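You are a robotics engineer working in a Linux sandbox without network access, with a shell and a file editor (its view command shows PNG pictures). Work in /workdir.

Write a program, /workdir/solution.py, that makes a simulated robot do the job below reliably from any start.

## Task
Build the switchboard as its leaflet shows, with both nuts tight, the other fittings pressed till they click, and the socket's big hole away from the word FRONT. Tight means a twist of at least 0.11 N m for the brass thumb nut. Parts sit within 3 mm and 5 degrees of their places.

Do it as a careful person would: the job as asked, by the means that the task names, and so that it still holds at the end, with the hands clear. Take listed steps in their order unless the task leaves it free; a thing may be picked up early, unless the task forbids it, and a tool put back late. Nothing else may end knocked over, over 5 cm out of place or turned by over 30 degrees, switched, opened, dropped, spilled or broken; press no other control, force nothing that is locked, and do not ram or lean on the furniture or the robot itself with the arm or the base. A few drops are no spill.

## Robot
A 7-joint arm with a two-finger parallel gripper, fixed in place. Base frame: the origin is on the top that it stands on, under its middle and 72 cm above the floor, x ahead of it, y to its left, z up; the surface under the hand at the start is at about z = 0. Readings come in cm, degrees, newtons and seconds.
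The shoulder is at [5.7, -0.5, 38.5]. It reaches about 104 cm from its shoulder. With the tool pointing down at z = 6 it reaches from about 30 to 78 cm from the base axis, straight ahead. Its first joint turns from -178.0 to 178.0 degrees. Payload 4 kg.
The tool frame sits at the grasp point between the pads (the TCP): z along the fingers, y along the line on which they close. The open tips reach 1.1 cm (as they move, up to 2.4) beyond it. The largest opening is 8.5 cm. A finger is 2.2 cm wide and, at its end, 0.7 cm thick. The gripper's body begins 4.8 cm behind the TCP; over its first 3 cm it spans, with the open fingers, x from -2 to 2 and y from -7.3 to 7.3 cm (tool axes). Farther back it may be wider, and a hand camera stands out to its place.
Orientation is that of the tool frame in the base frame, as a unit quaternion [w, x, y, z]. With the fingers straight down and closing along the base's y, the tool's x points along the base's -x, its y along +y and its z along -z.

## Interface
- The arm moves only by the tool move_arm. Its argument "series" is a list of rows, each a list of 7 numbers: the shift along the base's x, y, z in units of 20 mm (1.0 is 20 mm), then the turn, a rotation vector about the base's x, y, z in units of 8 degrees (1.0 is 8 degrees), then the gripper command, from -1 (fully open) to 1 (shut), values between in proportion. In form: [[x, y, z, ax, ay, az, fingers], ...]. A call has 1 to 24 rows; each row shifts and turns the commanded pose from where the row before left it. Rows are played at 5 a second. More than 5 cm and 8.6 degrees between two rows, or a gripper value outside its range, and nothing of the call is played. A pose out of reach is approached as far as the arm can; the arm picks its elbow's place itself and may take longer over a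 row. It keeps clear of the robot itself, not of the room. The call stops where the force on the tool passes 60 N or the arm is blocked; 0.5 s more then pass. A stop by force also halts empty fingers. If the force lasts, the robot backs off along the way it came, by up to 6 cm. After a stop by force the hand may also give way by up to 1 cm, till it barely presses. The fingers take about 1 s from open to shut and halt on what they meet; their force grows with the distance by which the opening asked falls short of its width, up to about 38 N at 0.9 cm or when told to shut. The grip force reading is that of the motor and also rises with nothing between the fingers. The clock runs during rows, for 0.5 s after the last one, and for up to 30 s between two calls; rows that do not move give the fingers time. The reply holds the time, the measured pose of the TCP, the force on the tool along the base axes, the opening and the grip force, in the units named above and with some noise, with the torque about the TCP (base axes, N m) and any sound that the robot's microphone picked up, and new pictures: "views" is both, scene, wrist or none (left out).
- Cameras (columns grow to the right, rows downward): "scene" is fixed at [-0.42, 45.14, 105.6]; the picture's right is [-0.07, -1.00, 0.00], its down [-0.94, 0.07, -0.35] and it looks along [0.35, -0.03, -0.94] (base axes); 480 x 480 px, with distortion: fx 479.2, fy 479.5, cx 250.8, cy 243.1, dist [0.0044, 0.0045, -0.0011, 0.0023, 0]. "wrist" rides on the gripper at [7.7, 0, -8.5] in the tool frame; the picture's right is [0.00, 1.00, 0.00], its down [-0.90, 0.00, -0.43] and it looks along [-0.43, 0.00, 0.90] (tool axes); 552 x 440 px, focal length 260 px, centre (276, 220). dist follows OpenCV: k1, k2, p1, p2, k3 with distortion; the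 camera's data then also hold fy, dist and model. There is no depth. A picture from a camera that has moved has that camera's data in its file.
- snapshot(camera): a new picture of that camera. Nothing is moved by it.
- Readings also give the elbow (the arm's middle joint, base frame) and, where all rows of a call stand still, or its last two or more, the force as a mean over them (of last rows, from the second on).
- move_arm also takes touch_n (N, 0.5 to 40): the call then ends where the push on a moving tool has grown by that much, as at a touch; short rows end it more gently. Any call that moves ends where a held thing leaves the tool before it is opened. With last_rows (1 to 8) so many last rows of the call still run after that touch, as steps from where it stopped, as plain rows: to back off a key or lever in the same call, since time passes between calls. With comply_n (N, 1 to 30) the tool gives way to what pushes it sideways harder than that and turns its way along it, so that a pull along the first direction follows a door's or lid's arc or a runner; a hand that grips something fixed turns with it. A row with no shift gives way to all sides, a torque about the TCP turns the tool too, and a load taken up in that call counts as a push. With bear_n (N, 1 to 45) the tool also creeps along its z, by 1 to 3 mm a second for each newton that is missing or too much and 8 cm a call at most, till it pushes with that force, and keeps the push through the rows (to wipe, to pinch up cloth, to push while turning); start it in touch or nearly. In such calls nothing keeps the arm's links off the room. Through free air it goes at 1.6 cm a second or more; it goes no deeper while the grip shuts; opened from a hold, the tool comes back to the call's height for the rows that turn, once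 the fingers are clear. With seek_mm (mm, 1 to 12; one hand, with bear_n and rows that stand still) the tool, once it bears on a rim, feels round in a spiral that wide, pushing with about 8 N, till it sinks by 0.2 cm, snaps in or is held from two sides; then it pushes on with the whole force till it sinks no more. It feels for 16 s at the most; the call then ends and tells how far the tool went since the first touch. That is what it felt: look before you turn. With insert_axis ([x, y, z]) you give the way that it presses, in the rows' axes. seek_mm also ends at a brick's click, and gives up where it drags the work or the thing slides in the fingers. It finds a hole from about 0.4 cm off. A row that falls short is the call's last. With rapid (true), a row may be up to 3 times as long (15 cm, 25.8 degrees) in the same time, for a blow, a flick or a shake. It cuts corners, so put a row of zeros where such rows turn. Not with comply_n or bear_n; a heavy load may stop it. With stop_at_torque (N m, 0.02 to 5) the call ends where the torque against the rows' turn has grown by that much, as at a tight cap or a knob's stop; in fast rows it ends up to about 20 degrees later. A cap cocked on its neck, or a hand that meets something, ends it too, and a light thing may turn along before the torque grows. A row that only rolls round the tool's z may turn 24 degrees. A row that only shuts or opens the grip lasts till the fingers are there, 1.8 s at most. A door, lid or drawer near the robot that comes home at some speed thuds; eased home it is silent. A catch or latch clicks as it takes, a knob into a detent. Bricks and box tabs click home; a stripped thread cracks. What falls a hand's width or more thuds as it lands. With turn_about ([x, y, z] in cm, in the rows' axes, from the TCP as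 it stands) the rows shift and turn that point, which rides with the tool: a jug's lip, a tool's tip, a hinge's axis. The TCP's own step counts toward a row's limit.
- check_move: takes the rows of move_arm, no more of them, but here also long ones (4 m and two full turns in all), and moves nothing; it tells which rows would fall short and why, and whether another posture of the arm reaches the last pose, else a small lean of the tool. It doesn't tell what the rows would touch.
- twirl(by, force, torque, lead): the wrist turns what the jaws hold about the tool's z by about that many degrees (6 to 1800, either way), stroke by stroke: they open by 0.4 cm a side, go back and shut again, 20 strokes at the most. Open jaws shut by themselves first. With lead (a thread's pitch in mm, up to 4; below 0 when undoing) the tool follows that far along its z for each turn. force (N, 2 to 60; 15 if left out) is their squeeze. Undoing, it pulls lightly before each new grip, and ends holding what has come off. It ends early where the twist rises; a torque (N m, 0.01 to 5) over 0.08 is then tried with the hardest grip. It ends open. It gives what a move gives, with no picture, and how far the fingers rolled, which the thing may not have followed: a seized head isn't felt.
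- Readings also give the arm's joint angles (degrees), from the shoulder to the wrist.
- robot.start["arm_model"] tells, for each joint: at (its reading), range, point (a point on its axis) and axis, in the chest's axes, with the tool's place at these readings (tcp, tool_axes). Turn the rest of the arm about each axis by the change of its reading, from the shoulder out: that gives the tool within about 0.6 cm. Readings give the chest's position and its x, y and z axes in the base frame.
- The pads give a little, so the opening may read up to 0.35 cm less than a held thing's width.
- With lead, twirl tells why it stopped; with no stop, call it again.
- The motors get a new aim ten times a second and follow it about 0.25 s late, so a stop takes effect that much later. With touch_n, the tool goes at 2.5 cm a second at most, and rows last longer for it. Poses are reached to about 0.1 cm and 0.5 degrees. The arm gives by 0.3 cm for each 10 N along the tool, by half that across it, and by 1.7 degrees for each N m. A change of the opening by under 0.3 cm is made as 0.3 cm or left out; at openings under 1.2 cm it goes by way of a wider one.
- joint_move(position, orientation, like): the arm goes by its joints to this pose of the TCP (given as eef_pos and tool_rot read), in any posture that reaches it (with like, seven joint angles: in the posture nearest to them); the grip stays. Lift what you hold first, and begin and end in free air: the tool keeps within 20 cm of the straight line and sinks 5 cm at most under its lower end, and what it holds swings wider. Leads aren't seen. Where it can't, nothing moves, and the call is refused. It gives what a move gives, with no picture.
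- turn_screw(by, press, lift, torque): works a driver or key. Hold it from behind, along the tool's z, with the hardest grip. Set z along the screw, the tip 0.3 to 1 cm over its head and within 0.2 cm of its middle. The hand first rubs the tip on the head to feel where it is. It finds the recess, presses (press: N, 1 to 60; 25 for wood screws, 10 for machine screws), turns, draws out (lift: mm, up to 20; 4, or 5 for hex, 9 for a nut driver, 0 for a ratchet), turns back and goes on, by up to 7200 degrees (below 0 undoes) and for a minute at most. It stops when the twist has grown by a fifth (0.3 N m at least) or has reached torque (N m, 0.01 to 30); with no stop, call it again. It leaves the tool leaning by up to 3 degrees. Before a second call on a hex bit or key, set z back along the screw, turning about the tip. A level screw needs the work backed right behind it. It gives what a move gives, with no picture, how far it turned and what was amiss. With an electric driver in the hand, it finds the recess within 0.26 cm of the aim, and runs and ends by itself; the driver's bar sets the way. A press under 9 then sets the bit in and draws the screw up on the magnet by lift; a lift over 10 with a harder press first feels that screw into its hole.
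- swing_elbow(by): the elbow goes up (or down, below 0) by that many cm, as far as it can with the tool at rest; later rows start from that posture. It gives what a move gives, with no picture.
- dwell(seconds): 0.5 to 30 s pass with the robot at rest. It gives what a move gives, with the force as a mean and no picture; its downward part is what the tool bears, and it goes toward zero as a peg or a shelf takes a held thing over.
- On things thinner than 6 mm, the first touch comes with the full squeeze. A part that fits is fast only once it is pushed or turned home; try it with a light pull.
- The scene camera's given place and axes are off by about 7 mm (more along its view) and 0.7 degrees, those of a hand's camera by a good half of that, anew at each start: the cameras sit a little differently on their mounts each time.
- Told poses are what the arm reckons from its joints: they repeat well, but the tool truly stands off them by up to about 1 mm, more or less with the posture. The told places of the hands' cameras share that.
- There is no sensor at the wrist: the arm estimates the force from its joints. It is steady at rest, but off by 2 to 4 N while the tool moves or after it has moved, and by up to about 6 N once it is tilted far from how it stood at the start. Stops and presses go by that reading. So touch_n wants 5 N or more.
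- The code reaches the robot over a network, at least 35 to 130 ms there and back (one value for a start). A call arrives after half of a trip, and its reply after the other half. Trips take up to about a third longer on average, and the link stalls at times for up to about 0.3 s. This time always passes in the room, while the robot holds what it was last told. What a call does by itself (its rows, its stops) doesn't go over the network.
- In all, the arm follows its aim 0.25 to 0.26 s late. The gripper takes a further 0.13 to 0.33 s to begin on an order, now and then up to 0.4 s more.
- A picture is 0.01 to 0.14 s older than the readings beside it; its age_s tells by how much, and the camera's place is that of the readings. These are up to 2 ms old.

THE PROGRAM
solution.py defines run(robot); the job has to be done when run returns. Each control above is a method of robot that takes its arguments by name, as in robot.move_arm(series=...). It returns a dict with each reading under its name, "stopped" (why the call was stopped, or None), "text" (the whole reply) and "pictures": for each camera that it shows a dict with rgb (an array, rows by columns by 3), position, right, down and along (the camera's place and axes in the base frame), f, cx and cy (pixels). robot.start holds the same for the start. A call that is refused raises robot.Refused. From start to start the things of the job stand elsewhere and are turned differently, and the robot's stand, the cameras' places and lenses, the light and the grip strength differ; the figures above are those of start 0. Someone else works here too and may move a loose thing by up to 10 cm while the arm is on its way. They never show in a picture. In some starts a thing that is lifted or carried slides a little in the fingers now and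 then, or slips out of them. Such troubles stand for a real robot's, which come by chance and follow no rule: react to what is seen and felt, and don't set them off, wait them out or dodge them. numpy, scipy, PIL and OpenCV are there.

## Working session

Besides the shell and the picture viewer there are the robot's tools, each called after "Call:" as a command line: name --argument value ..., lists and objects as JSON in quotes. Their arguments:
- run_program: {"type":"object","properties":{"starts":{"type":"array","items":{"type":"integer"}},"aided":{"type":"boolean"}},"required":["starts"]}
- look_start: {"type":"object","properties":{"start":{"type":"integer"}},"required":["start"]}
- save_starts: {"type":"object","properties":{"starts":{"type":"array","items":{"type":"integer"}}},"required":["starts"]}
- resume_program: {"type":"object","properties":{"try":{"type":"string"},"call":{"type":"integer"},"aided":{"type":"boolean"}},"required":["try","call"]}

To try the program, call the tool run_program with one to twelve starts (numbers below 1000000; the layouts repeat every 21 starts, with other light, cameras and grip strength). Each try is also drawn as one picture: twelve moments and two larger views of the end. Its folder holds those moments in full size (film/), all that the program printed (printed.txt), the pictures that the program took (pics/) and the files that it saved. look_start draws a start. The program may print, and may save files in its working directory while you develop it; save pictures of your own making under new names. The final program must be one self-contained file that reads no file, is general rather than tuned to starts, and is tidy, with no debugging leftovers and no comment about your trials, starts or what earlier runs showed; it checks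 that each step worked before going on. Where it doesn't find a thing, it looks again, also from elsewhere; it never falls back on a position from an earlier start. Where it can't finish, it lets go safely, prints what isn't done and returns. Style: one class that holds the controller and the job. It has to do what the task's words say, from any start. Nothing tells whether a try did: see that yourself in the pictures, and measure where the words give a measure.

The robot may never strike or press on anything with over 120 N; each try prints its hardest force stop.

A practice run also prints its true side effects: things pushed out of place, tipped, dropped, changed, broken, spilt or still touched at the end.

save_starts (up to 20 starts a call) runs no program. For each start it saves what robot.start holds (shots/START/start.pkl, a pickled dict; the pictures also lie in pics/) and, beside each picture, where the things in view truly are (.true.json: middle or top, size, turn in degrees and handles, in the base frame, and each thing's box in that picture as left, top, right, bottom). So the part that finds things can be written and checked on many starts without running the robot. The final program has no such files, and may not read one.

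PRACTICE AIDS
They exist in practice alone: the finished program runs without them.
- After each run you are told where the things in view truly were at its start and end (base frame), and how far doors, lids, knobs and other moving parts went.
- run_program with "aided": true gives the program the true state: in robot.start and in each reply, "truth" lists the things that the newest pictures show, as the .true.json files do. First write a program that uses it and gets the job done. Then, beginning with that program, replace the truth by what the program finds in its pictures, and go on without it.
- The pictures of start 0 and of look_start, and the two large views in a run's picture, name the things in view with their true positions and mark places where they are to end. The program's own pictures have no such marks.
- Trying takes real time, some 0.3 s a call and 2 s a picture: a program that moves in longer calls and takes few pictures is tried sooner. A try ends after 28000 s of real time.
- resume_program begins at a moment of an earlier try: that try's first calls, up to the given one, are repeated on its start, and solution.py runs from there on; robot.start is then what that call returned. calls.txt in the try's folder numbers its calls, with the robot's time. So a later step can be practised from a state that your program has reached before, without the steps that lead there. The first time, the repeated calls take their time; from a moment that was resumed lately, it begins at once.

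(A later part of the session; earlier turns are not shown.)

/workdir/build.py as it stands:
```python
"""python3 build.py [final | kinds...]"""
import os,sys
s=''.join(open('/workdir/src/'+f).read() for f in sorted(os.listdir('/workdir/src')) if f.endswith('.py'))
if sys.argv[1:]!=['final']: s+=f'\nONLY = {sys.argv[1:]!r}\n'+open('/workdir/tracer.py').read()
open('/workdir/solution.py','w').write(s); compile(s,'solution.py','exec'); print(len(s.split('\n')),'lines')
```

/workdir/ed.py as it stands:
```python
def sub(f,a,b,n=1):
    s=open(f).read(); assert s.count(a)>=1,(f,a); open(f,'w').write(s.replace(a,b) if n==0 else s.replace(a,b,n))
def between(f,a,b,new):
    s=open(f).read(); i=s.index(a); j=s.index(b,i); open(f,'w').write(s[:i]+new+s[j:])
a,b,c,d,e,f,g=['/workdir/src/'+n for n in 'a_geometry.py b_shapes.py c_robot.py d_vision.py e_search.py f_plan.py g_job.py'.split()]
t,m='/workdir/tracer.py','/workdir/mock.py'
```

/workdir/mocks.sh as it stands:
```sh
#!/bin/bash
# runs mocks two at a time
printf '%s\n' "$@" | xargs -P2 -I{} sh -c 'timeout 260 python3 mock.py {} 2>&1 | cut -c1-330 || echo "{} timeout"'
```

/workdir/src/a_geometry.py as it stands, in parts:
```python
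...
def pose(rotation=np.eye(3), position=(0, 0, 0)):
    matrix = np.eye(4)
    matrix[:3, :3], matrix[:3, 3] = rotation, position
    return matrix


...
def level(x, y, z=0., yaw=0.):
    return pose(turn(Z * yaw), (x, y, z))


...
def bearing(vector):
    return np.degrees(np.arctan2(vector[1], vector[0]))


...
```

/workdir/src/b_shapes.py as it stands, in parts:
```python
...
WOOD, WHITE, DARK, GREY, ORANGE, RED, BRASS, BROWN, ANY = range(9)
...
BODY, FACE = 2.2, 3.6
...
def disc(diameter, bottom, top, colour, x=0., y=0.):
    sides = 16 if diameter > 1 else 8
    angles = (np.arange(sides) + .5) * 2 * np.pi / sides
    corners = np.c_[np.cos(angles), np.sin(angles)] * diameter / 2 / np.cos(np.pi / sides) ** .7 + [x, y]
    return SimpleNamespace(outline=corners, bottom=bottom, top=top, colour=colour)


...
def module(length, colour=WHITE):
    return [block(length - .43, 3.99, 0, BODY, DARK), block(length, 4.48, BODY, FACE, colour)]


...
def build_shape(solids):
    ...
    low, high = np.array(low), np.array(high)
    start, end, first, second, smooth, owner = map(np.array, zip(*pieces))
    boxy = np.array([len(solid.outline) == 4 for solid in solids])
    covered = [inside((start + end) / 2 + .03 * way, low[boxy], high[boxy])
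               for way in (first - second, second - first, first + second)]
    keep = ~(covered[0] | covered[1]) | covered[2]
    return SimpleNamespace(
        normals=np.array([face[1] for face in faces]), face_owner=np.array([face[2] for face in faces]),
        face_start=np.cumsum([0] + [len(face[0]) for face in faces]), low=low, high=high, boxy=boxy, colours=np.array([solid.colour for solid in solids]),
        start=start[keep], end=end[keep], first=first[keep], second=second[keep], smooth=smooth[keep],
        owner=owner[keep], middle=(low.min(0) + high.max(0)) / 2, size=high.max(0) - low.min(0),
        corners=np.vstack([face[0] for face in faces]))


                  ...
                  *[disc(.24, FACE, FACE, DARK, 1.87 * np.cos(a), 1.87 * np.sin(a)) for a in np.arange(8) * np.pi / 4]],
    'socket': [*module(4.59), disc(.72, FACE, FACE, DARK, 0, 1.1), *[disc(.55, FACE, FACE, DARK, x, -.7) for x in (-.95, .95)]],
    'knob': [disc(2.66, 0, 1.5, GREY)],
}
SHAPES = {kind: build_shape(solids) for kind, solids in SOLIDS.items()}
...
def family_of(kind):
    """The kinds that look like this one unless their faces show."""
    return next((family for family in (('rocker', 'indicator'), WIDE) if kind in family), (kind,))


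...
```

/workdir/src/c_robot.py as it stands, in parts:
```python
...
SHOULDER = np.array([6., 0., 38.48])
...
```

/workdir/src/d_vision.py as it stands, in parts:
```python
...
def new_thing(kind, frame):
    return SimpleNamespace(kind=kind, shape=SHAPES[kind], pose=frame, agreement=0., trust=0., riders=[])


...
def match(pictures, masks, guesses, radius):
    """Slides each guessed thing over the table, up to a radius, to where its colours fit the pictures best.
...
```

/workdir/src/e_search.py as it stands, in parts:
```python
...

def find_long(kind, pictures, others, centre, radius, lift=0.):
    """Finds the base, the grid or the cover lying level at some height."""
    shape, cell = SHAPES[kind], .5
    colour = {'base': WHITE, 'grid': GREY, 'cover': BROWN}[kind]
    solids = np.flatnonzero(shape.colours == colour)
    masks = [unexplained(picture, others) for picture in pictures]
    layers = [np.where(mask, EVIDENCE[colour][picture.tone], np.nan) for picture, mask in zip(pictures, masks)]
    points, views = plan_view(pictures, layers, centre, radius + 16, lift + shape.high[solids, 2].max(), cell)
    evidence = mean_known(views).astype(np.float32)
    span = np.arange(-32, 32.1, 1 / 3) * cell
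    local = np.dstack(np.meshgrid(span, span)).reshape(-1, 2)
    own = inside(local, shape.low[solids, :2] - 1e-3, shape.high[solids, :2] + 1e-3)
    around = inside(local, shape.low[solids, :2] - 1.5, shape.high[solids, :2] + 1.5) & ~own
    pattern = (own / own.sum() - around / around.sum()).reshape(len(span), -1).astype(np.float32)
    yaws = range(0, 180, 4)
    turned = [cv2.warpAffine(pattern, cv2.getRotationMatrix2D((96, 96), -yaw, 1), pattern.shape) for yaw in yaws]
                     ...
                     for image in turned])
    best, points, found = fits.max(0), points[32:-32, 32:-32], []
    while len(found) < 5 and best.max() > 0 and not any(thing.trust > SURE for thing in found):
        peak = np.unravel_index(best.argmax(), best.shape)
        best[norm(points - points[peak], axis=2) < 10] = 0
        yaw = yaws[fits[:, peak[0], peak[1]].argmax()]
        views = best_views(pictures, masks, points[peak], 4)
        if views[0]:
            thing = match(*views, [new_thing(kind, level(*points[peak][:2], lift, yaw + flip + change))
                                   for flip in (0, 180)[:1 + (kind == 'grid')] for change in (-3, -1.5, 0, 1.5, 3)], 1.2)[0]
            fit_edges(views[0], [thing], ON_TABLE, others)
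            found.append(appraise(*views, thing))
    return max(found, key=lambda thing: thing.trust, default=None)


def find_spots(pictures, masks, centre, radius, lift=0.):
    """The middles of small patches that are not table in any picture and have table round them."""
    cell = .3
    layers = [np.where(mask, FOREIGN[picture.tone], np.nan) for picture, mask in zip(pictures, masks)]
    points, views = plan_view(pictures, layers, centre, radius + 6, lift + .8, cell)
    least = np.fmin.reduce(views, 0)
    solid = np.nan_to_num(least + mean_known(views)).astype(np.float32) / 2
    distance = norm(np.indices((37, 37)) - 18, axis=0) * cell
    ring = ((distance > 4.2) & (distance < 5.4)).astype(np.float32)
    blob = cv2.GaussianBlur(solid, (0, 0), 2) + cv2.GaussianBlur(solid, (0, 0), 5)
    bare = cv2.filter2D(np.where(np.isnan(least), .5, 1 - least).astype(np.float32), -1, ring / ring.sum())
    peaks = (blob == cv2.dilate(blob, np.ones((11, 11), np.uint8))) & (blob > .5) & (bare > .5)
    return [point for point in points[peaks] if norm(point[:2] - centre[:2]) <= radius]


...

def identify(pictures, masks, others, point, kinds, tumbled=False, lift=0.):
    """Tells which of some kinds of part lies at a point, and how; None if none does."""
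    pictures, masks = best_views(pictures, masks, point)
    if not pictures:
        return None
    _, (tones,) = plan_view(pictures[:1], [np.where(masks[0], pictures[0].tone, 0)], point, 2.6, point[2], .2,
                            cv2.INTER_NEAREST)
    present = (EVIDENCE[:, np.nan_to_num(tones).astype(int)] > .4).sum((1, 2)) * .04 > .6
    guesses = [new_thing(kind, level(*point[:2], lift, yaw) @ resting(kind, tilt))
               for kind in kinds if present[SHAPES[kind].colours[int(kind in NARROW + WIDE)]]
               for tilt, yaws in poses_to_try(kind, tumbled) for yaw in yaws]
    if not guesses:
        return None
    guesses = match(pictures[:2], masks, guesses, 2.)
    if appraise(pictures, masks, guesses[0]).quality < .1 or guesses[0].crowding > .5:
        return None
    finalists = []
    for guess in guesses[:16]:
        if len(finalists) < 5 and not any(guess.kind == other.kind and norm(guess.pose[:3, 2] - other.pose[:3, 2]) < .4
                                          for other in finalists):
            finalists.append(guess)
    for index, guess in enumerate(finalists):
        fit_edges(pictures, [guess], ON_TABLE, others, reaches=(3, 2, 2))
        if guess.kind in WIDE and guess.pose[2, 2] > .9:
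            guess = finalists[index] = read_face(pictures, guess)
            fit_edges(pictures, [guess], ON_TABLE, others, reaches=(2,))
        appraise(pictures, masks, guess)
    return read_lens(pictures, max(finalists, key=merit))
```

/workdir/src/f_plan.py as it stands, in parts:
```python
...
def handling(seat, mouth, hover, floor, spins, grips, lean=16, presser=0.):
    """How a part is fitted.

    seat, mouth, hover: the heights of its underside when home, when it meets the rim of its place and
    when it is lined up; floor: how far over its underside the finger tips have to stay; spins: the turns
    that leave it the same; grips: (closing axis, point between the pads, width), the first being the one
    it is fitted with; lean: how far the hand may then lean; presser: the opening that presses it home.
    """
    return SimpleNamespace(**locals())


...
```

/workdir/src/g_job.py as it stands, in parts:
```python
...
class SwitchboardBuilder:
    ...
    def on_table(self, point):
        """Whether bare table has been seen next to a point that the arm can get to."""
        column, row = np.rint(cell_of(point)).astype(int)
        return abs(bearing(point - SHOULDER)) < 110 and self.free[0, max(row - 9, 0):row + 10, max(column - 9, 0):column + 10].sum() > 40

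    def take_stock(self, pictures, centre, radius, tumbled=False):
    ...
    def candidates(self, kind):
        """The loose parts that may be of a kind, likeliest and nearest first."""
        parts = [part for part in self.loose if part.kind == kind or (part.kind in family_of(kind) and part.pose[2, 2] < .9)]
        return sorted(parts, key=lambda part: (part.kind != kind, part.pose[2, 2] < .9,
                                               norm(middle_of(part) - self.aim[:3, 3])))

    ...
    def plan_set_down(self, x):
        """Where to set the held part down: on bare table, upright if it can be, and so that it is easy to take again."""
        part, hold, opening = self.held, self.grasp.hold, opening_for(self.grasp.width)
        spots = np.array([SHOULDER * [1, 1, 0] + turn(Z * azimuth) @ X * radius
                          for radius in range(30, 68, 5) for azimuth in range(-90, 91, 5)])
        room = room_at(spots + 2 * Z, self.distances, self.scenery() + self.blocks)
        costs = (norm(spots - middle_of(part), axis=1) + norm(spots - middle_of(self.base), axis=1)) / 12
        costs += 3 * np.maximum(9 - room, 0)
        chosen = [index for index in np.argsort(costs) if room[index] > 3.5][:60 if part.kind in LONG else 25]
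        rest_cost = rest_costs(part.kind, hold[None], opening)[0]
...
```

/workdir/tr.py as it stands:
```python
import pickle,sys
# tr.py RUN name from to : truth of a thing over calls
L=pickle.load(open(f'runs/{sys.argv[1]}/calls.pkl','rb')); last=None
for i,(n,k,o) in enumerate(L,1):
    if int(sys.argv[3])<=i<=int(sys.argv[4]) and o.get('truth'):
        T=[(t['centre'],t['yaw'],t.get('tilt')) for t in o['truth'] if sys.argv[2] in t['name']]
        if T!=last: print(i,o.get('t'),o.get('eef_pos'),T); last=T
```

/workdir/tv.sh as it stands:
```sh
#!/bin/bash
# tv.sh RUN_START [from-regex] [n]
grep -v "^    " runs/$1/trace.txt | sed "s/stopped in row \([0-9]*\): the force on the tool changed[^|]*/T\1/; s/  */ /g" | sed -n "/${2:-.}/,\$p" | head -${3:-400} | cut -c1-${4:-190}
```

```bash
cd /workdir && cat > e41.py <<'E'
from ed import *
sub(b, """        face_start=np.cumsum([0] + [len(face[0]) for face in faces]), low=low, high=high, boxy=boxy, colours=np.array([solid.colour for solid in solids]),
""", """        face_start=np.cumsum([0] + [len(face[0]) for face in faces]), low=low, high=high, boxy=boxy,
        colours=np.array([solid.colour for solid in solids]),
""")
sub(b, """    'socket': [*module(4.59), disc(.72, FACE, FACE, DARK, 0, 1.1), *[disc(.55, FACE, FACE, DARK, x, -.7) for x in (-.95, .95)]],
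""", """    'socket': [*module(4.59), disc(.72, FACE, FACE, DARK, 0, 1.1),
               *[disc(.55, FACE, FACE, DARK, x, -.7) for x in (-.95, .95)]],
""")
sub(e, """            thing = match(*views, [new_thing(kind, level(*points[peak][:2], lift, yaw + flip + change))
                                   for flip in (0, 180)[:1 + (kind == 'grid')] for change in (-3, -1.5, 0, 1.5, 3)], 1.2)[0]
""", """            guesses = [new_thing(kind, level(*points[peak][:2], 0, yaw + flip + change))
                       for flip in (0, 180)[:1 + (kind == 'grid')] for change in (-3, -1.5, 0, 1.5, 3)]
            thing = match(*views, guesses, 1.2)[0]
""")
sub(e, "centre, radius, lift=0.):\n    \"\"\"Finds the base, the grid or the cover lying level at some height.", "centre, radius):\n    \"\"\"Finds the base, the grid or the cover lying on the table.")
sub(e, "radius + 16, lift + shape.high", "radius + 16, shape.high")
sub(e, "def find_spots(pictures, masks, centre, radius, lift=0.):", "def find_spots(pictures, masks, centre, radius):")
sub(e, "radius + 6, lift + .8, cell", "radius + 6, .8, cell")
sub(e, "kinds, tumbled=False, lift=0.):", "kinds, tumbled=False):")
sub(e, "level(*point[:2], lift, yaw) @ resting", "level(*point[:2], 0, yaw) @ resting")
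sub(g, """        return abs(bearing(point - SHOULDER)) < 110 and self.free[0, max(row - 9, 0):row + 10, max(column - 9, 0):column + 10].sum() > 40
""", """        bare = self.free[0, max(row - 9, 0):row + 10, max(column - 9, 0):column + 10].sum()
        return abs(bearing(point - SHOULDER)) < 110 and bare > 40
""")
sub(g, """        parts = [part for part in self.loose if part.kind == kind or (part.kind in family_of(kind) and part.pose[2, 2] < .9)]
""", """        parts = [part for part in self.loose
                 if part.kind == kind or (part.kind in family_of(kind) and part.pose[2, 2] < .9)]
""")
sub(g, '''"""Where to set the held part down: on bare table, upright if it can be, and so that it is easy to take again."""''', '''"""Where to set the held part down: on bare table, upright if it can be, and easy to take again."""''')
sub(f, '''    return SimpleNamespace(**locals())
''', '''    return SimpleNamespace(seat=seat, mouth=mouth, hover=hover, floor=floor, spins=spins, grips=grips, lean=lean,
                           presser=presser)
''')
E
PYTHONPATH=. python3 e41.py && python3 build.py && awk 'length>120{print FILENAME": "FNR": "length}' src/*.py; timeout 550 ./mocks.sh 6 12 7,s3,m12 9,s8
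```

```text
1928 lines
The switchboard is built.
== 12 t 959 compute 85 calls 340 pics 44 lifts 20 refusals 0 noway 0 swings 12 [] []
The switchboard is built.
== 6 t 950 compute 85 calls 349 pics 49 lifts 20 refusals 3 noway 0 swings 11 [] []
Setback: the rocker slipped out of the fingers.
The switchboard is built.
== 9,s8 t 926 compute 73 calls 336 pics 46 lifts 21 refusals 0 noway 0 swings 6 [] []
Setback: the nut slipped out of the fingers.
The switchboard is built.
== 7,s3,m12 t 1004 compute 77 calls 400 pics 51 lifts 24 refusals 18 noway 0 swings 8 ['moved grid', 'joint at its end', 'joint at its end', 'joint_move', 'joint at its end', 'joint at its end'] []
```

Call:
run_program --starts '[104,105,106,107,108,109,110,111,112,113,114,115]' --aided true

```text
start 104: the program ran to its end; ended at 970 s after 341 calls; force stops 0; side effects: none; picture: runs/030_start104/film.png
truly, at the start (base frame, cm): switchboard base middle [28.8, 27.5, 3.7], turned -90.0 degrees; grid frame middle [20.3, 25.0, 0.4], turned -90.0 degrees; terminal block middle [24.5, 51.8, 0.8], turned -86.0 degrees; brass thumb nut middle [31.4, 47.7, 0.5], turned 57.0 degrees; brass thumb nut middle [32.8, 2.4, 0.5], turned -102.0 degrees; rocker module middle [42.3, 63.0, 1.1], turned 87.0 degrees; rocker module middle [31.5, 54.7, 1.1], turned 59.0 degrees; rocker module middle [13.6, 31.5, 1.1], turned 167.0 degrees; fan regulator module middle [8.7, 45.4, 2.3], turned 69.0 degrees; red indicator module middle [53.1, 0.6, 1.1], turned -1.0 degrees; socket module middle [51.7, 61.6, 1.8], turned 122.0 degrees; black charger module middle [26.5, 69.5, 1.1], turned 81.0 degrees; cover plate middle [40.3, 24.6, 0.7], turned -89.0 degrees; regulator knob middle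 [41.1, 53.1, 0.8], turned -53.0 degrees
truly, at the end (base frame, cm): switchboard base middle [28.8, 27.5, 3.7], turned -90.0 degrees; grid frame middle [28.7, 27.5, 6.0], turned -90.0 degrees; rocker module middle [28.7, 32.2, 6.2], turned 90.0 degrees; rocker module middle [28.7, 34.6, 6.2], turned -90.0 degrees; rocker module middle [28.7, 36.9, 6.2], turned -90.0 degrees; fan regulator module middle [28.7, 28.7, 6.5], turned 90.0 degrees; red indicator module middle [28.7, 25.2, 6.1], turned -90.0 degrees; socket module middle [28.7, 21.7, 6.0], turned -90.0 degrees; black charger module middle [28.7, 18.1, 6.0], turned 90.0 degrees; cover plate middle [28.7, 27.5, 7.1], turned -90.0 degrees; regulator knob middle [28.7, 28.7, 8.6], turned -53.0 degrees; switchboard leaflet middle [56.5, 31.7, 13.3], turned -86.0 degrees
The switchboard is built.
t 970.3 calls 341

start 105: the program ran to its end; ended at 1036 s after 362 calls; force stops 0; side effects: none; picture: runs/030_start105/film.png
truly, at the start (base frame, cm): switchboard base middle [29.6, 35.3, 3.7], turned -88.0 degrees; grid frame middle [20.1, 32.2, 0.4], turned -90.0 degrees; terminal block middle [27.1, 70.2, 0.8], turned -75.0 degrees; brass thumb nut middle [36.0, 64.8, 0.5], turned -4.0 degrees; brass thumb nut middle [21.4, 11.8, 0.5], turned -52.0 degrees; rocker module middle [21.6, 56.6, 1.1], turned -92.0 degrees; rocker module middle [52.7, 77.3, 1.1], turned -58.0 degrees; rocker module middle [38.2, 12.5, 1.1], turned -80.0 degrees; fan regulator module middle [12.4, 49.5, 2.3], turned 51.0 degrees; red indicator module middle [52.8, 8.8, 1.1], turned 133.0 degrees; socket module middle [23.9, 79.8, 1.8], turned 77.0 degrees; black charger module middle [39.7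, 59.4, 1.1], turned 55.0 degrees; cover plate middle [40.1, 31.5, 0.7], turned -90.0 degrees; regulator knob middle [12.2, 35.5, 0.8], turned -139.0 degrees; switchboard leaflet middle [57.0, 45.8, 13.3], turned -88.0 degrees
truly, at the end (base frame, cm): switchboard base middle [29.5, 35.3, 3.7], turned -88.0 degrees; grid frame middle [29.5, 35.4, 6.0], turned -88.0 degrees; rocker module middle [29.3, 42.4, 6.2], turned -88.0 degrees; rocker module middle [29.3, 40.1, 6.2], turned 92.0 degrees; rocker module middle [29.2, 44.8, 6.2], turned -88.0 degrees; fan regulator module middle [29.4, 36.6, 6.5], turned 92.0 degrees; red indicator module middle [29.6, 33.0, 6.1], turned -88.0 degrees; socket module middle [29.7, 29.5, 6.0], turned -88.0 degrees; black charger module middle [29.8, 26.0, 6.0], turned -88.0 degrees; cover plate middle [29.5, 35.4, 7.1], turned -89.0 degrees; regulator knob middle [29.4, 36.6, 8.6], turned -168.0 degrees; switchboard leaflet middle [57.0, 45.8, 13.3], turned -88.0 degrees; steel thumb nut middle [28.8, 3.5, 0.5], turned -90.0 degrees; steel thumb nut middle [34.8, 3.5, 0.5], turned -90.0 degrees
The switchboard is built.
t 1035.5 calls 362

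start 106: the program ran to its end; ended at 1633 s after 638 calls; force stops 0; side effects: none; picture: runs/030_start106/film.png
truly, at the start (base frame, cm): switchboard base middle [31.2, 30.1, 3.7], turned -88.0 degrees; grid frame middle [18.8, 30.1, 0.4], turned -99.0 degrees; terminal block middle [35.2, 50.9, 0.8], turned -46.0 degrees; brass thumb nut middle [19.1, 47.8, 0.5], turned 103.0 degrees; brass thumb nut middle [13.4, 12.1, 0.5], turned -64.0 degrees; rocker module middle [14.1, 62.2, 1.1], turned 131.0 degrees; rocker module middle [26.2, 50.7, 1.1], turned -45.0 degrees; rocker module middle [23.5, 6.4, 1.1], turned 26.0 degrees; fan regulator module middle [44.6, 68.6, 2.3], turned 3.0 degrees; red indicator module middle [44.3, 10.2, 1.1], turned 114.0 degrees; socket module middle [28.2, 60.4, 1.8], turned -177.0 degrees; black charger module middle [17.1, 71.0, 1.1], turned -7.0 degrees; cover plate middle [40.8, 30.0, 0.7], turned -90.0 degrees; regulator knob middle [31.4, 77.4, 0.8], turned -52.0 degrees; switchboard leaflet middle [56.0, 37.2, 13.3], turned -91.0 degrees; ball top middle [38.8, -7.2, 1.6], turned -90.0 degrees
truly, at the end (base frame, cm): switchboard base middle [31.3, 30.1, 3.7], turned -88.0 degrees; grid frame middle [31.3, 30.1, 6.0], turned -88.0 degrees; rocker module middle [31.1, 34.8, 6.2], turned 92.0 degrees; rocker module middle [31.0, 37.2, 6.2], turned -88.0 degrees; rocker module middle [30.9, 39.5, 6.2], turned 92.0 degrees; fan regulator module middle [31.2, 31.3, 6.5], turned 92.0 degrees; red indicator module middle [31.3, 27.8, 6.1], turned -88.0 degrees; socket module middle [31.5, 24.3, 6.0], turned -88.0 degrees; black charger module middle [31.6, 20.7, 6.0], turned -88.0 degrees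; cover plate middle [31.3, 30.1, 7.1], turned -88.0 degrees; regulator knob middle [31.2, 31.3, 8.6], turned -61.0 degrees; switchboard leaflet middle [56.0, 37.2, 13.3], turned -91.0 degrees; steel thumb nut middle [34.8, -1.5, 0.5], turned -90.0 degrees; steel thumb nut middle [28.8, -1.5, 0.5], turned -90.0 degrees
Setback: the nut is not in sight.
Setback: the nut is not in sight.
Setback: the nut is not in sight.
Setback: the nut is not in sight.
The switchboard is built.
t 1633.2 calls 638

start 107: the program ran to its end; ended at 1376 s after 530 calls; force stops 0; side effects: none; picture: runs/030_start107/film.png
truly, at the start (base frame, cm): switchboard base middle [29.7, 32.5, 3.7], turned -89.0 degrees; grid frame middle [15.8, 30.6, 0.4], turned -102.0 degrees; terminal block middle [33.5, 60.7, 0.8], turned 175.0 degrees; brass thumb nut middle [24.6, 59.5, 0.5], turned -93.0 degrees; brass thumb nut middle [33.6, 2.7, 0.5], turned 40.0 degrees; rocker module middle [15.1, 62.0, 1.1], turned -56.0 degrees; rocker module middle [33.0, 75.2, 1.1], turned 49.0 degrees; rocker module middle [51.0, 7.3, 1.1], turned 25.0 degrees; fan regulator module middle [11.9, 73.1, 2.3], turned 11.0 degrees; red indicator module middle [40.1, 9.7, 1.1], turned 39.0 degrees; socket module middle [17.9, 50.9, 1.8], turned 142.0 degrees; black charger module middle [25.1, 65.3, 1.1], turned -90.0 degrees; cover plate middle [41.6, 28.8, 0.7], turned -90.0 degrees; regulator knob middle [42.7, 74.6, 0.8], turned -69.0 degrees
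truly, at the end (base frame, cm): switchboard base middle [29.7, 32.5, 3.7], turned -89.0 degrees; grid frame middle [29.8, 32.6, 6.0], turned -89.0 degrees; rocker module middle [29.6, 39.6, 6.2], turned -89.0 degrees; rocker module middle [29.7, 37.3, 6.2], turned 91.0 degrees; rocker module middle [29.6, 42.0, 6.2], turned -88.0 degrees; fan regulator module middle [29.8, 33.7, 6.5], turned 92.0 degrees; red indicator module middle [29.8, 30.2, 6.1], turned 91.0 degrees; socket module middle [29.9, 26.7, 6.0], turned -89.0 degrees; black charger module middle [30.0, 23.2, 6.0], turned -89.0 degrees; cover plate middle [29.8, 32.6, 7.1], turned -89.0 degrees; regulator knob middle [29.8, 33.7, 8.6], turned -69.0 degrees; switchboard leaflet middle [56.7, 40.4, 13.3], turned -88.0 degrees
Setback: the nut slipped out of the fingers.
Setback: the regulator slipped out of the fingers.
Setback: the regulator slipped out of the fingers.
Setback: the regulator could not be taken.
The switchboard is built.
t 1375.5 calls 530

start 108: the program ran to its end; ended at 1256 s after 440 calls; force stops 0; side effects: none; picture: runs/030_start108/film.png
truly, at the start (base frame, cm): switchboard base middle [30.2, 28.1, 3.7], turned -90.0 degrees; grid frame middle [18.2, 28.4, 0.4], turned -85.0 degrees; terminal block middle [28.8, 75.6, 0.8], turned -150.0 degrees; brass thumb nut middle [32.0, 47.3, 0.5], turned 43.0 degrees; brass thumb nut middle [18.0, 9.3, 0.5], turned -58.0 degrees; rocker module middle [13.4, 69.2, 1.1], turned 38.0 degrees; rocker module middle [15.4, 48.8, 1.1], turned 73.0 degrees; rocker module middle [30.3, 5.5, 1.1], turned -99.0 degrees; fan regulator module middle [22.1, 60.5, 2.3], turned -80.0 degrees; red indicator module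 middle [37.0, 8.0, 1.1], turned -84.0 degrees; socket module middle [36.5, 60.2, 1.8], turned -97.0 degrees; black charger module middle [31.6, 52.9, 1.1], turned 81.0 degrees; cover plate middle [40.5, 32.4, 0.7], turned -90.0 degrees; regulator knob middle [29.7, 66.1, 0.8], turned -108.0 degrees
truly, at the end (base frame, cm): switchboard base middle [30.1, 28.1, 3.7], turned -90.0 degrees; grid frame middle [30.2, 28.1, 6.0], turned -90.0 degrees; rocker module middle [30.2, 32.8, 6.2], turned -90.0 degrees; rocker module middle [30.2, 35.1, 6.2], turned -90.0 degrees; rocker module middle [30.2, 37.5, 6.2], turned -90.0 degrees; fan regulator module middle [30.2, 29.3, 6.5], turned -90.0 degrees; red indicator module middle [30.2, 25.7, 6.1], turned -90.0 degrees; socket module middle [30.2, 22.2, 6.0], turned -90.0 degrees; black charger module middle [30.2, 18.7, 6.0], turned -90.0 degrees; cover plate middle [30.2, 28.1, 7.1], turned -90.0 degrees; regulator knob middle [30.2, 29.3, 8.6], turned -138.0 degrees; switchboard leaflet middle [55.6, 38.7, 13.3], turned -92.0 degrees; steel thumb nut middle [34.8, -1.5, 0.5], turned -90.0 degrees; steel thumb nut middle [28.8, -1.5, 0.5], turned -90.0 degrees
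Setback: the arm was stopped on its way.
The switchboard is built.
t 1256.4 calls 440

start 109: the program ran to its end; ended at 1022 s after 344 calls; force stops 0; side effects: none; picture: runs/030_start109/film.png
truly, at the start (base frame, cm): switchboard base middle [30.3, 25.0, 3.7], turned -90.0 degrees; grid frame middle [20.1, 25.2, 0.4], turned -87.0 degrees; terminal block middle [38.3, 55.9, 0.8], turned -68.0 degrees; brass thumb nut middle [26.8, 46.4, 0.5], turned -20.0 degrees; brass thumb nut middle [30.2, 4.9, 0.5], turned 171.0 degrees; rocker module middle [21.0, 47.8, 1.1], turned 34.0 degrees; rocker module middle [23.7, 72.2, 1.1], turned -38.0 degrees; rocker module middle [52.4, 5.2, 1.1], turned -97.0 degrees; fan regulator module middle [47.4, 59.4, 2.3], turned 67.0 degrees; red indicator module middle [41.5, 10.8, 1.1], turned 74.0 degrees; socket module middle [19.1, 57.6, 1.8], turned 124.0 degrees; black charger module middle [14.9, 67.7, 1.1], turned 29.0 degrees; cover plate middle [39.8, 32.0, 0.7], turned -87.0 degrees; regulator knob middle [10.7, 32.4, 0.8], turned -99.0 degrees
truly, at the end (base frame, cm): switchboard base middle [30.3, 25.0, 3.7], turned -90.0 degrees; grid frame middle [30.3, 25.1, 6.0], turned -90.0 degrees; rocker module middle [30.3, 32.1, 6.2], turned -90.0 degrees; rocker module middle [30.3, 29.8, 6.2], turned -90.0 degrees; rocker module middle [30.3, 34.5, 6.2], turned -90.0 degrees; fan regulator module middle [30.3, 26.2, 6.5], turned 90.0 degrees; red indicator module middle [30.3, 22.7, 6.1], turned 90.0 degrees; socket module middle [30.3, 19.2, 6.0], turned -90.0 degrees; black charger module middle [30.3, 15.7, 6.0], turned -90.0 degrees; cover plate middle [30.3, 25.1, 7.1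], turned -90.0 degrees; regulator knob middle [30.3, 26.2, 8.6], turned -160.0 degrees; switchboard leaflet middle [58.2, 32.1, 13.3], turned -90.0 degrees
The switchboard is built.
t 1021.9 calls 344

start 110: the program ran to its end; ended at 1010 s after 372 calls; force stops 0; side effects: none; picture: runs/030_start110/film.png
truly, at the start (base frame, cm): switchboard base middle [30.3, 40.0, 3.7], turned -90.0 degrees; grid frame middle [20.7, 42.8, 0.4], turned -90.0 degrees; terminal block middle [39.7, 57.9, 0.8], turned -126.0 degrees; brass thumb nut middle [11.2, 51.8, 0.5], turned 169.0 degrees; brass thumb nut middle [10.9, 27.3, 0.5], turned -76.0 degrees; rocker module middle [19.9, 64.8, 1.1], turned 78.0 degrees; rocker module middle [15.4, 73.6, 1.1], turned 92.0 degrees; rocker module middle [40.0, 11.0, 1.1], turned 168.0 degrees; fan regulator module middle [7.9, 41.2, 2.3], turned -150.0 degrees; red indicator module middle [32.8, 16.9, 1.1], turned -134.0 degrees; socket module middle [34.7, 76.2, 1.8], turned -118.0 degrees; black charger module middle [30.9, 68.3, 1.1], turned -164.0 degrees; cover plate middle [43.2, 35.2, 0.7], turned -89.0 degrees; regulator knob middle [20.3, 81.2, 0.8], turned 85.0 degrees; ball top middle [38.8, 2.8, 1.6], turned -90.0 degrees; steel thumb nut middle [34.8, 8.5, 0.5], turned -90.0 degrees
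truly, at the end (base frame, cm): switchboard base middle [30.3, 40.0, 3.7], turned -90.0 degrees; grid frame middle [30.2, 40.0, 6.0], turned -90.0 degrees; rocker module middle [30.2, 44.7, 6.2], turned -90.0 degrees; rocker module middle [30.2, 47.0, 6.2], turned 90.0 degrees; rocker module middle [30.2, 49.4, 6.2], turned -90.0 degrees; fan regulator module middle [30.2, 41.1, 6.5], turned -90.0 degrees; red indicator module middle [30.2, 37.6, 6.1], turned -90.0 degrees; socket module middle [30.2, 34.1, 6.0], turned -90.0 degrees; black charger module middle [30.2, 30.6, 6.0], turned -90.0 degrees; cover plate middle [30.2, 40.0, 7.1], turned -90.0 degrees; regulator knob middle [30.2, 41.1, 8.6], turned 54.0 degrees; switchboard leaflet middle [57.9, 51.5, 13.3], turned -90.0 degrees; steel thumb nut middle [28.8, 8.5, 0.5], turned -90.0 degrees; steel thumb nut middle [34.8, 8.5, 0.5], turned -90.0 degrees; shaft sleeve middle [30.8, 2.5, 1.7], turned -90.0 degrees; dust washer middle [22.3, 3.5, 0.6], turned -90.0 degrees
The switchboard is built.
t 1009.6 calls 372

start 111: the program ran to its end; ended at 1060 s after 362 calls; force stops 0; side effects: none; picture: runs/030_start111/film.png
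truly, at the start (base frame, cm): switchboard base middle [26.0, 28.6, 3.7], turned -93.0 degrees; grid frame middle [14.0, 26.7, 0.4], turned -90.0 degrees; terminal block middle [3.1, 56.3, 0.8], turned 2.0 degrees; brass thumb nut middle [10.0, 45.2, 0.5], turned -76.0 degrees; brass thumb nut middle [19.9, 4.2, 0.5], turned -17.0 degrees; rocker module middle [23.4, 62.1, 1.1], turned -165.0 degrees; rocker module middle [31.6, 72.9, 1.1], turned 179.0 degrees; rocker module middle [51.9, 13.9, 1.1], turned -18.0 degrees; fan regulator module middle [25.8, 54.2, 2.3], turned 160.0 degrees; red indicator module middle [31.9, 8.6, 1.1], turned -84.0 degrees; socket module middle [33.0, 56.7, 1.8], turned -96.0 degrees; black charger module middle [5.1, 37.6, 1.1], turned -134.0 degrees; cover plate middle [35.8, 30.0, 0.7], turned -90.0 degrees; regulator knob middle [25.2, 68.9, 0.8], turned -60.0 degrees; steel thumb nut middle [29.8, -1.5, 0.5], turned -90.0 degrees; ball top middle [33.8, -7.2, 1.6], turned -90.0 degrees
truly, at the end (base frame, cm): switchboard base middle [26.4, 28.6, 3.7], turned -92.0 degrees; grid frame middle [26.4, 28.7, 6.0], turned -91.0 degrees; rocker module middle [26.6, 35.8, 6.2], turned -92.0 degrees; rocker module middle [26.5, 33.4, 6.2], turned 88.0 degrees; rocker module middle [26.6, 38.1, 6.2], turned -92.0 degrees; fan regulator module middle [26.4, 29.9, 6.5], turned 89.0 degrees; red indicator module middle [26.3, 26.4, 6.1], turned -91.0 degrees; socket module middle [26.2, 22.9, 6.0], turned -91.0 degrees; black charger module middle [26.1, 19.3, 6.0], turned -91.0 degrees; cover plate middle [26.4, 28.7, 7.1], turned -91.0 degrees; regulator knob middle [26.4, 29.9, 8.6], turned -92.0 degrees; switchboard leaflet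 middle [51.8, 47.2, 13.3], turned -86.0 degrees
The switchboard is built.
t 1059.8 calls 362

start 112: the program ran to its end; ended at 1019 s after 370 calls; force stops 0; side effects: none; picture: runs/030_start112/film.png
truly, at the start (base frame, cm): switchboard base middle [30.2, -25.7, 3.7], turned 178.0 degrees; grid frame middle [31.2, -15.5, 0.4], turned 179.0 degrees; terminal block middle [68.6, -38.9, 0.8], turned 50.0 degrees; brass thumb nut middle [57.1, -21.8, 0.5], turned 88.0 degrees; brass thumb nut middle [9.8, -15.5, 0.5], turned 153.0 degrees; rocker module middle [51.5, -28.5, 1.1], turned -122.0 degrees; rocker module middle [10.8, -36.4, 1.1], turned -156.0 degrees; fan regulator module middle [72.3, -15.2, 2.3], turned -52.0 degrees; red indicator module middle [4.6, -25.5, 1.1], turned -132.0 degrees; socket module middle [60.5, -11.0, 1.8], turned 62.0 degrees; black charger module middle [59.6, -36.3, 1.1], turned -173.0 degrees; cover plate middle [29.5, -36.9, 0.7], turned -177.0 degrees; regulator knob middle [62.9, -24.6, 0.8], turned -153.0 degrees; switchboard leaflet middle [39.3, -52.1, 13.3], turned -180.0 degrees
truly, at the end (base frame, cm): switchboard base middle [30.2, -25.6, 3.7], turned 178.0 degrees; grid frame middle [30.3, -25.7, 6.0], turned 178.0 degrees; rocker module middle [35.0, -25.8, 6.2], turned 178.0 degrees; rocker module middle [37.3, -25.9, 6.2], turned 178.0 degrees; rocker module middle [39.7, -25.9, 6.2], turned -2.0 degrees; fan regulator module middle [31.5, -25.7, 6.5], turned -2.0 degrees; red indicator module middle [28.0, -25.6, 6.1], turned -2.0 degrees; socket module middle [24.4, -25.5, 6.0], turned 178.0 degrees; black charger module middle [20.9, -25.4, 6.0], turned 178.0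 degrees; cover plate middle [30.3, -25.7, 7.1], turned 178.0 degrees; regulator knob middle [31.5, -25.7, 8.6], turned 177.0 degrees; switchboard leaflet middle [39.3, -52.1, 13.3], turned -180.0 degrees
The switchboard is built.
t 1019.4 calls 370

start 113: the program ran to its end; ended at 1014 s after 358 calls; force stops 0; side effects: none; picture: runs/030_start113/film.png
truly, at the start (base frame, cm): switchboard base middle [30.5, 37.5, 3.7], turned -93.0 degrees; grid frame middle [16.6, 35.4, 0.4], turned -85.0 degrees; terminal block middle [20.6, 64.3, 0.8], turned -62.0 degrees; brass thumb nut middle [23.3, 57.0, 0.5], turned 17.0 degrees; brass thumb nut middle [24.0, 13.8, 0.5], turned -105.0 degrees; rocker module middle [22.2, 76.0, 1.1], turned 110.0 degrees; rocker module middle [30.7, 68.3, 1.1], turned -75.0 degrees; rocker module middle [37.1, 9.3, 1.1], turned -30.0 degrees; fan regulator module middle [40.0, 56.4, 2.3], turned -109.0 degrees; red indicator module middle [51.5, 12.6, 1.1], turned -63.0 degrees; socket module middle [39.0, 65.1, 1.8], turned -72.0 degrees; black charger module middle [16.9, 54.0, 1.1], turned -14.0 degrees; cover plate middle [41.5, 36.3, 0.7], turned -89.0 degrees; regulator knob middle [52.4, 70.2, 0.8], turned -18.0 degrees
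truly, at the end (base frame, cm): switchboard base middle [30.5, 37.6, 3.7], turned -93.0 degrees; grid frame middle [30.6, 37.6, 6.0], turned -93.0 degrees; rocker module middle [30.8, 42.3, 6.2], turned 86.0 degrees; rocker module middle [31.0, 44.6, 6.2], turned -93.0 degrees; rocker module middle [31.1, 47.0, 6.2], turned 86.0 degrees; fan regulator module middle [30.6, 38.8, 6.5], turned -93.0 degrees; red indicator module middle [30.4, 35.2, 6.1], turned -93.0 degrees; socket module middle [30.2, 31.7, 6.0], turned -93.0 degrees; black charger module middle [30.0, 28.2, 6.0], turned -93.0 degrees; cover plate middle [30.6, 37.6, 7.1], turned -94.0 degrees; regulator knob middle [30.6, 38.8, 8.6], turned -26.0 degrees; switchboard leaflet middle [57.1, 40.2, 13.3], turned -88.0 degrees; steel thumb nut middle [28.8, 3.5, 0.5], turned -90.0 degrees; steel thumb nut middle [34.8, 3.5, 0.5], turned -90.0 degrees
The switchboard is built.
t 1014.2 calls 358

start 114: the program ran to its end; ended at 780 s after 276 calls; force stops 0; side effects: none; picture: runs/030_start114/film.png
truly, at the start (base frame, cm): switchboard base middle [24.9, 38.4, 3.7], turned -89.0 degrees; grid frame middle [15.3, 35.0, 0.4], turned -90.0 degrees; terminal block middle [7.6, 29.4, 0.8], turned -140.0 degrees; brass thumb nut middle [24.2, 64.3, 0.5], turned -173.0 degrees; brass thumb nut middle [26.3, 18.3, 0.5], turned -33.0 degrees; rocker module middle [35.0, 84.7, 1.1], turned 30.0 degrees; rocker module middle [24.5, 75.0, 1.1], turned -1.0 degrees; rocker module middle [36.2, 14.3, 1.1], turned 71.0 degrees; fan regulator module middle [34.4, 62.6, 2.3], turned 80.0 degrees; red indicator module middle [38.2, 5.2, 1.1], turned 87.0 degrees; socket module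 middle [7.4, 65.1, 1.8], turned -150.0 degrees; black charger module middle [5.8, 55.8, 1.1], turned 58.0 degrees; cover plate middle [37.7, 41.9, 0.7], turned -92.0 degrees; regulator knob middle [4.9, 43.2, 0.8], turned 174.0 degrees; switchboard leaflet middle [53.3, 35.2, 13.3], turned -90.0 degrees
truly, at the end (base frame, cm): switchboard base middle [24.9, 38.4, 3.7], turned -89.0 degrees; grid frame middle [24.9, 38.4, 6.0], turned -88.0 degrees; terminal block middle [24.9, 38.4, 2.4], turned -89.0 degrees; brass thumb nut middle [12.2, 34.0, 0.5], turned -178.0 degrees; brass thumb nut middle [24.5, 50.8, 7.0], turned 90.0 degrees; rocker module middle [35.0, 84.7, 1.1], turned 30.0 degrees; rocker module middle [24.5, 75.0, 1.1], turned -1.0 degrees; rocker module middle [36.2, 14.3, 1.1], turned 71.0 degrees; fan regulator module middle [34.4, 62.6, 2.3], turned 80.0 degrees; red indicator module middle [38.2, 5.2, 1.1], turned 87.0 degrees; socket module middle [7.4, 65.1, 1.8], turned -150.0 degrees; black charger module middle [5.8, 55.8, 1.1], turned 58.0 degrees; cover plate middle [37.7, 41.9, 0.7], turned -92.0 degrees; regulator knob middle [4.9, 43.2, 0.8], turned 174.0 degrees; switchboard leaflet middle [53.3, 35.2, 13.3], turned -90.0 degrees
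Setback: the nut is not fast.
Setback: the nut does not go in.
Setback: the nut does not go in.
Setback: the nut does not go in.
Setback: the nut could not be lined up.
Stopped, as the nut could not be fitted. Not fitted: nut, nut, rocker, rocker, rocker, regulator, indicator, socket, charger, cover, knob.
t 779.9 calls 276

start 115: the program ran to its end; ended at 996 s after 343 calls; force stops 0; side effects: none; picture: runs/030_start115/film.png
truly, at the start (base frame, cm): switchboard base middle [31.6, 25.3, 3.7], turned -88.0 degrees; grid frame middle [20.2, 28.2, 0.4], turned -90.0 degrees; terminal block middle [32.1, 68.7, 0.8], turned -77.0 degrees; brass thumb nut middle [23.1, 45.6, 0.5], turned -73.0 degrees; brass thumb nut middle [27.7, 4.2, 0.5], turned -75.0 degrees; rocker module middle [27.0, 65.2, 1.1], turned -84.0 degrees; rocker module middle [39.2, 56.4, 1.1], turned -50.0 degrees; rocker module middle [16.9, 8.9, 1.1], turned -43.0 degrees; fan regulator module middle [17.2, 46.3, 2.3], turned -90.0 degrees; red indicator module middle [43.8, 1.5, 1.1], turned -17.0 degrees; socket module middle [47.6, 59.6, 1.8], turned 141.0 degrees; black charger module middle [26.8, 52.5, 1.1], turned 75.0 degrees; cover plate middle [42.1, 28.2, 0.7], turned -88.0 degrees; regulator knob middle [42.1, 71.0, 0.8], turned -179.0 degrees; switchboard leaflet middle [56.9, 32.0, 13.3], turned -90.0 degrees
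truly, at the end (base frame, cm): switchboard base middle [31.6, 25.3, 3.7], turned -88.0 degrees; grid frame middle [31.5, 25.3, 6.0], turned -88.0 degrees; rocker module middle [31.4, 30.0, 6.2], turned -88.0 degrees; rocker module middle [31.3, 32.4, 6.2], turned -88.0 degrees; rocker module middle [31.2, 34.7, 6.2], turned -88.0 degrees; fan regulator module middle [31.5, 26.5, 6.5], turned -88.0 degrees; red indicator module middle [31.6, 23.0, 6.1], turned -88.0 degrees; socket module middle [31.8, 19.4, 6.0], turned -88.0 degrees; black charger module middle [31.9, 15.9, 6.0], turned -88.0 degrees; cover plate middle [31.5, 25.3, 7.1], turned -88.0 degrees; regulator knob middle [31.5, 26.5, 8.6], turned 123.0 degrees; switchboard leaflet middle [56.9, 32.0, 13.3], turned -90.0 degrees
The switchboard is built.
t 995.7 calls 343
```

```bash
cd /workdir && ./tv.sh 030_start114 "=== ('nut" 24 250; python3 tr.py 030_start114 "brass" 48 66
```

```text
===== ('nut', -12.4) t=100.3
#47 t100 plan_grasp() -> grasp[ 26. 31. 3. 13. 9. -56.] fin1 p-16 sk0 w2.1 c3 
#49 t104 travel() -> True P[28.39 17.17 9.49][ 13. 10. -53.] q[ 9 43 -19 130 0 18 -55] 
#49 t104 recognise() -> nut[26.28 18.4 0.45] y-0.7 up1.00 ag0.73 tr1.32 
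#49 t104 plan_grasp() -> grasp[ 26. 31. 3. 13. 9. -57.] fin1 p-16 sk0 w2.1 c3 
 #52 move_ {'touch_n': 10} z2.72 F[-0.1, -0.6, 1.4] w3.76 
#54 t111 take() -> True w2.08 [0.12 0. 2.78] rot[-15.79 0. -0. ]
#56 t116 travel() -> True P[25.19 50.86 11.21][ 14. 8. -60.] q[ 50 58 -23 76 6 56 -66] 
#56 t116 measure_hold(pic) -> True [ 0.19 -0.05 2.8 ] rot[-15.37 -0.01 -0. ] nut[24.62 50.95 8.96] y-178.3 up1.00 ag0.79 tr1.32
#56 t116 follow_assembly([1]) -> True base[24.83 38.62 3.7 ] y-88.5 up1.00 ag0.62 tr1.14 grid[24.85 38.54 6. ] y-88.5 up1.00 ag0.61 tr1.39
 #58 move_ {'touch_n': 10} z10.46 F[1.1, 0.2, 1.0] w2.08 
#60 t121 settle(P[25.07 50.98 10.49][ 14. 8. -60.]) -> None err[ 0.01 -0.04 0.08][-0.12 -0.16 0.22]
 #61 move_ {'touch_n': 7} z9.88 F[0.3, -0.3, 1.3] w2.08 T5
#61 t122 insert() -> True left[ 0.07 -0.12 0.29]
#64 t126 settle(P[24.58 50.89 9.77][ 0. 0. -68.]) -> None err[-0.05 0.01 -0.03][-0.23 -0.12 -0.05]
 #65 twirl {} z9.6 F[-0.9, -0.4, 0.3] w3.16 fingers rolled: 850.0 | strokes: 6
 #66 twirl {} z9.57 F[-0.3, 0.1, -0.3] w3.12 fingers rolled: 531.0 | strokes: 5
 #67 twirl {} z9.77 F[-0.9, -0.2, 1.5] w0.0 fingers rolled: 410.0 | strokes: 3 | stopped: the grip shut on nothing
#69 t297 tighten(P[25.07 50.98 9.59][ 14. 8. -60.]) -> False 
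#71 t300 travel() -> True P[27.3 41.82 19.5 ][ 0. 0. -3.] q[ 55 37 -12 99 10 46 -12] 
#73 t303 travel() -> True P[18. 45.59 19.5 ][ 0. 0. 15.] q[ 62 38 -20 98 17 47 0] 
#73 t303 follow_assembly([2]) -> True base[24.86 38.54 3.7 ] y-88.6 up1.00 ag0.68 tr1.14 grid[24.83 38.51 6. ] y-88.5 up1.00 ag0.63 tr1.39
#73 t303 take_stock([2], [24.58 50.89 0. ], 24) -> None 
#75 t307 travel() -> True P[31.8 34.19 19.5 ][0. 0. 7.] q[ 44 33 -13 107 11 41 -3] 
48 None None [([24.2, 64.3, 0.5], -173.0, 0), ([26.3, 18.3, 0.5], -33.0, 0)]
53 109.5 [26.84, 18.08, 2.71] [([24.2, 64.3, 0.5], -173.0, 0), ([26.3, 18.4, 0.5], -34.0, 0)]
54 110.6 [27.38, 17.75, 6.07] [([24.2, 64.3, 0.5], -173.0, 0), ([26.9, 18.0, 3.8], -34.0, 0)]
55 None None [([24.2, 64.3, 0.5], -173.0, 0), ([26.9, 18.1, 3.8], -34.0, 0)]
56 116.0 [25.2, 50.9, 11.25] [([24.2, 64.3, 0.5], -173.0, 0), ([24.6, 50.9, 9.0], -1.0, 0)]
57 117.5 [25.11, 50.99, 11.25] [([24.2, 64.3, 0.5], -173.0, 0), ([24.5, 51.0, 9.0], -1.0, 1)]
58 118.5 [25.09, 51.02, 10.46] [([24.2, 64.3, 0.5], -173.0, 0), ([24.5, 51.0, 8.2], -1.0, 1)]
59 119.6 [25.13, 51.03, 10.46] [([24.2, 64.3, 0.5], -173.0, 0), ([24.5, 51.0, 8.2], -1.0, 0)]
60 120.8 [25.08, 50.94, 10.57] [([24.2, 64.3, 0.5], -173.0, 0), ([24.5, 50.9, 8.3], -1.0, 1)]
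61 122.4 [25.14, 50.86, 9.88] [([24.2, 64.3, 0.5], -173.0, 0), ([24.6, 50.8, 7.6], -1.0, 1)]
62 123.8 [25.03, 50.93, 9.93] [([24.2, 64.3, 0.5], -173.0, 0), ([24.6, 50.8, 7.3], -5.0, 0)]
65 188.1 [24.61, 50.78, 9.6] [([24.2, 64.3, 0.5], -173.0, 0), ([24.6, 50.8, 7.1], -137.0, 0)]
66 248.6 [24.62, 50.7, 9.57] [([24.2, 64.3, 0.5], -173.0, 0), ([24.6, 50.8, 7.0], 17.0, 0)]
```

```bash
cd /workdir && grep -v "^#.*travel\|swing" runs/030_start106/trace.txt | head -40 | cut -c1-200; grep -n "!!\|====" runs/030_start106/trace.txt | head -12
```

```text
#10 t26 calibrate([8], (5, 4, 3, 2)) -> None [ 0.13 -0.08 -0.26] [-0.31 -0.32 -0.15]
#14 t40 follow_assembly([2]) -> True base[31.3  30.06  3.7 ] y92.3 up1.00 ag0.72 tr1.16
#14 t40 calibrate([10], (4, 3, 2, 2)) -> None [ 0.14 -0.03 -0.25] [-0.24 -0.29 -0.1 ]
#14 t40 take_stock([8], [31.29 30.1   3.7 ], 65) -> None 
    grid[18.93 30.11  0.36] y-99.0 up1.00 ag0.74 tr0.95
    cover[40.9  29.96  0.65] y89.9 up1.00 ag0.76 tr1.08
    nut[19.23 47.79  0.45] y-0.4 up1.00 ag0.54 tr1.07
    charger[17.26 71.07  1.09] y173.5 up0.05 ag0.49 tr1.06
    rocker[26.35 50.71  1.1 ] y135.1 up0.05 ag0.56 tr1.05
    knob[31.55 77.38  0.75] y-1.1 up1.00 ag0.60 tr1.04
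    rocker[23.59  6.4   1.1 ] y-154.6 up0.05 ag0.54 tr0.98
    terminal[35.28 50.87  0.75] y134.1 up1.00 ag0.52 tr0.98
    rocker[14.19 62.27  1.1 ] y-49.4 up0.05 ag0.50 tr0.97
    indicator[44.36 10.26  1.09] y-65.8 up0.05 ag0.64 tr0.96
    socket[28.34 60.32  1.8 ] y-177.3 up1.00 ag0.56 tr0.94
    regulator[44.69 68.6   2.35] y2.8 up1.00 ag0.47 tr0.92
    hint knob[34.95 -1.47  0.75] y8.9 up1.00 ag0.38 tr0.72
    hint knob[29.02 -1.43  0.75] y-4.1 up1.00 ag0.27 tr0.55
===== ('terminal', 0) t=39.6
#14 t40 plan_grasp() -> grasp[ 60.  59.   3.  -0.  -0. -16.] fin1 p0 sk0 w5.4 c3 
#16 t53 recognise() -> terminal[35.26 50.81  0.75] y134.4 up1.00 ag0.75 tr1.25 
#16 t53 plan_grasp() -> grasp[ 60.  59.   3.   0.  -0. -16.] fin1 p0 sk0 w5.4 c1 
  #19 move_ {'touch_n': 10} z2.71 F[-0.8, 0.6, -1.0] w7.06 
#21 t60 take() -> True w5.4 [ 0.05 -0.    2.75] rot[-0.  0. -0.]
#23 t64 measure_hold(pic) -> True [-0.03 -0.    2.83] rot[ 0.67 -0.07 -0.  ] terminal[31.19 30.11  8.84] y92.1 up1.00 ag0.88 tr1.25
#23 t64 follow_assembly([1]) -> True base[31.23 30.11  3.7 ] y-87.8 up1.00 ag0.67 tr1.16
  #25 move_ {'touch_n': 10} z5.51 F[0.5, 0.3, -1.0] w5.4 
#27 t70 settle(P[31.23 30.1   5.53][ -0.  -1. -48.]) -> None err[ 0.    0.09 -0.02][ 0.14  0.1  -0.1 ]
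  #28 move_ {'touch_n': 7} z4.5 F[0.3, -1.2, 1.2] w5.4 stopped in row 5: the force on the tool changed by as much as was asked; 's line, as far along as the tool got
#28 t72 insert() -> True left[-0.05  0.03  0.02]
  #29 move_ {'touch_n': 20} z4.36 F[-0.8, -1.5, -0.7] w5.4 heard: snap | stopped in row 8: the force on the tool changed by as much as was asked; 's line, as far along as the tool got
#31 t77 press_home() -> True 
#31 t77 complete(terminal, 0) -> None 
===== ('grid', 0) t=77.2
#31 t77 plan_grasp() -> grasp[ 51.  34.   3.  14.   8. -60.] fin1 p-16 sk0 w2.6 c3 
#33 t80 recognise() -> grid[18.88 30.07  0.36] y-99.0 up1.00 ag0.87 tr1.26 
#33 t80 plan_grasp() -> grasp[ 51.  34.   3.  14.   8. -60.] fin1 p-16 sk0 w2.6 c3 
  #36 move_ {'touch_n': 10} z2.66 F[-1.0, -0.9, -1.2] w4.18 
#38 t87 take() -> True w2.56 [ 0.11 -2.35  2.8 ] rot[-15.79  -0.    -0.  ]
#40 t91 measure_hold(pic) -> True [ 0.08 -2.33  2.77] rot[-15.4    0.14  -0.  ] grid[31.35 30.13  9.01] y-88.0 up1.00 ag0.75 tr1.26
21:===== ('terminal', 0) t=39.6
38:===== ('grid', 0) t=77.2
53:===== ('nut', -12.4) t=101.2
73:===== ('nut', 12.4) t=303.0
269:!! #125 t446 search: the nut is not in sight
525:!! #195 t604 search: the nut is not in sight
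776:!! #261 t751 search: the nut is not in sight
1014:!! #327 t896 search: the nut is not in sight
1082:===== ('rocker', -9.4) t=1166.5
1117:===== ('rocker', -7.050000000000001) t=1244.6
1143:===== ('rocker', -4.7) t=1299.3
1169:===== ('regulator', -1.175) t=1347.7
```

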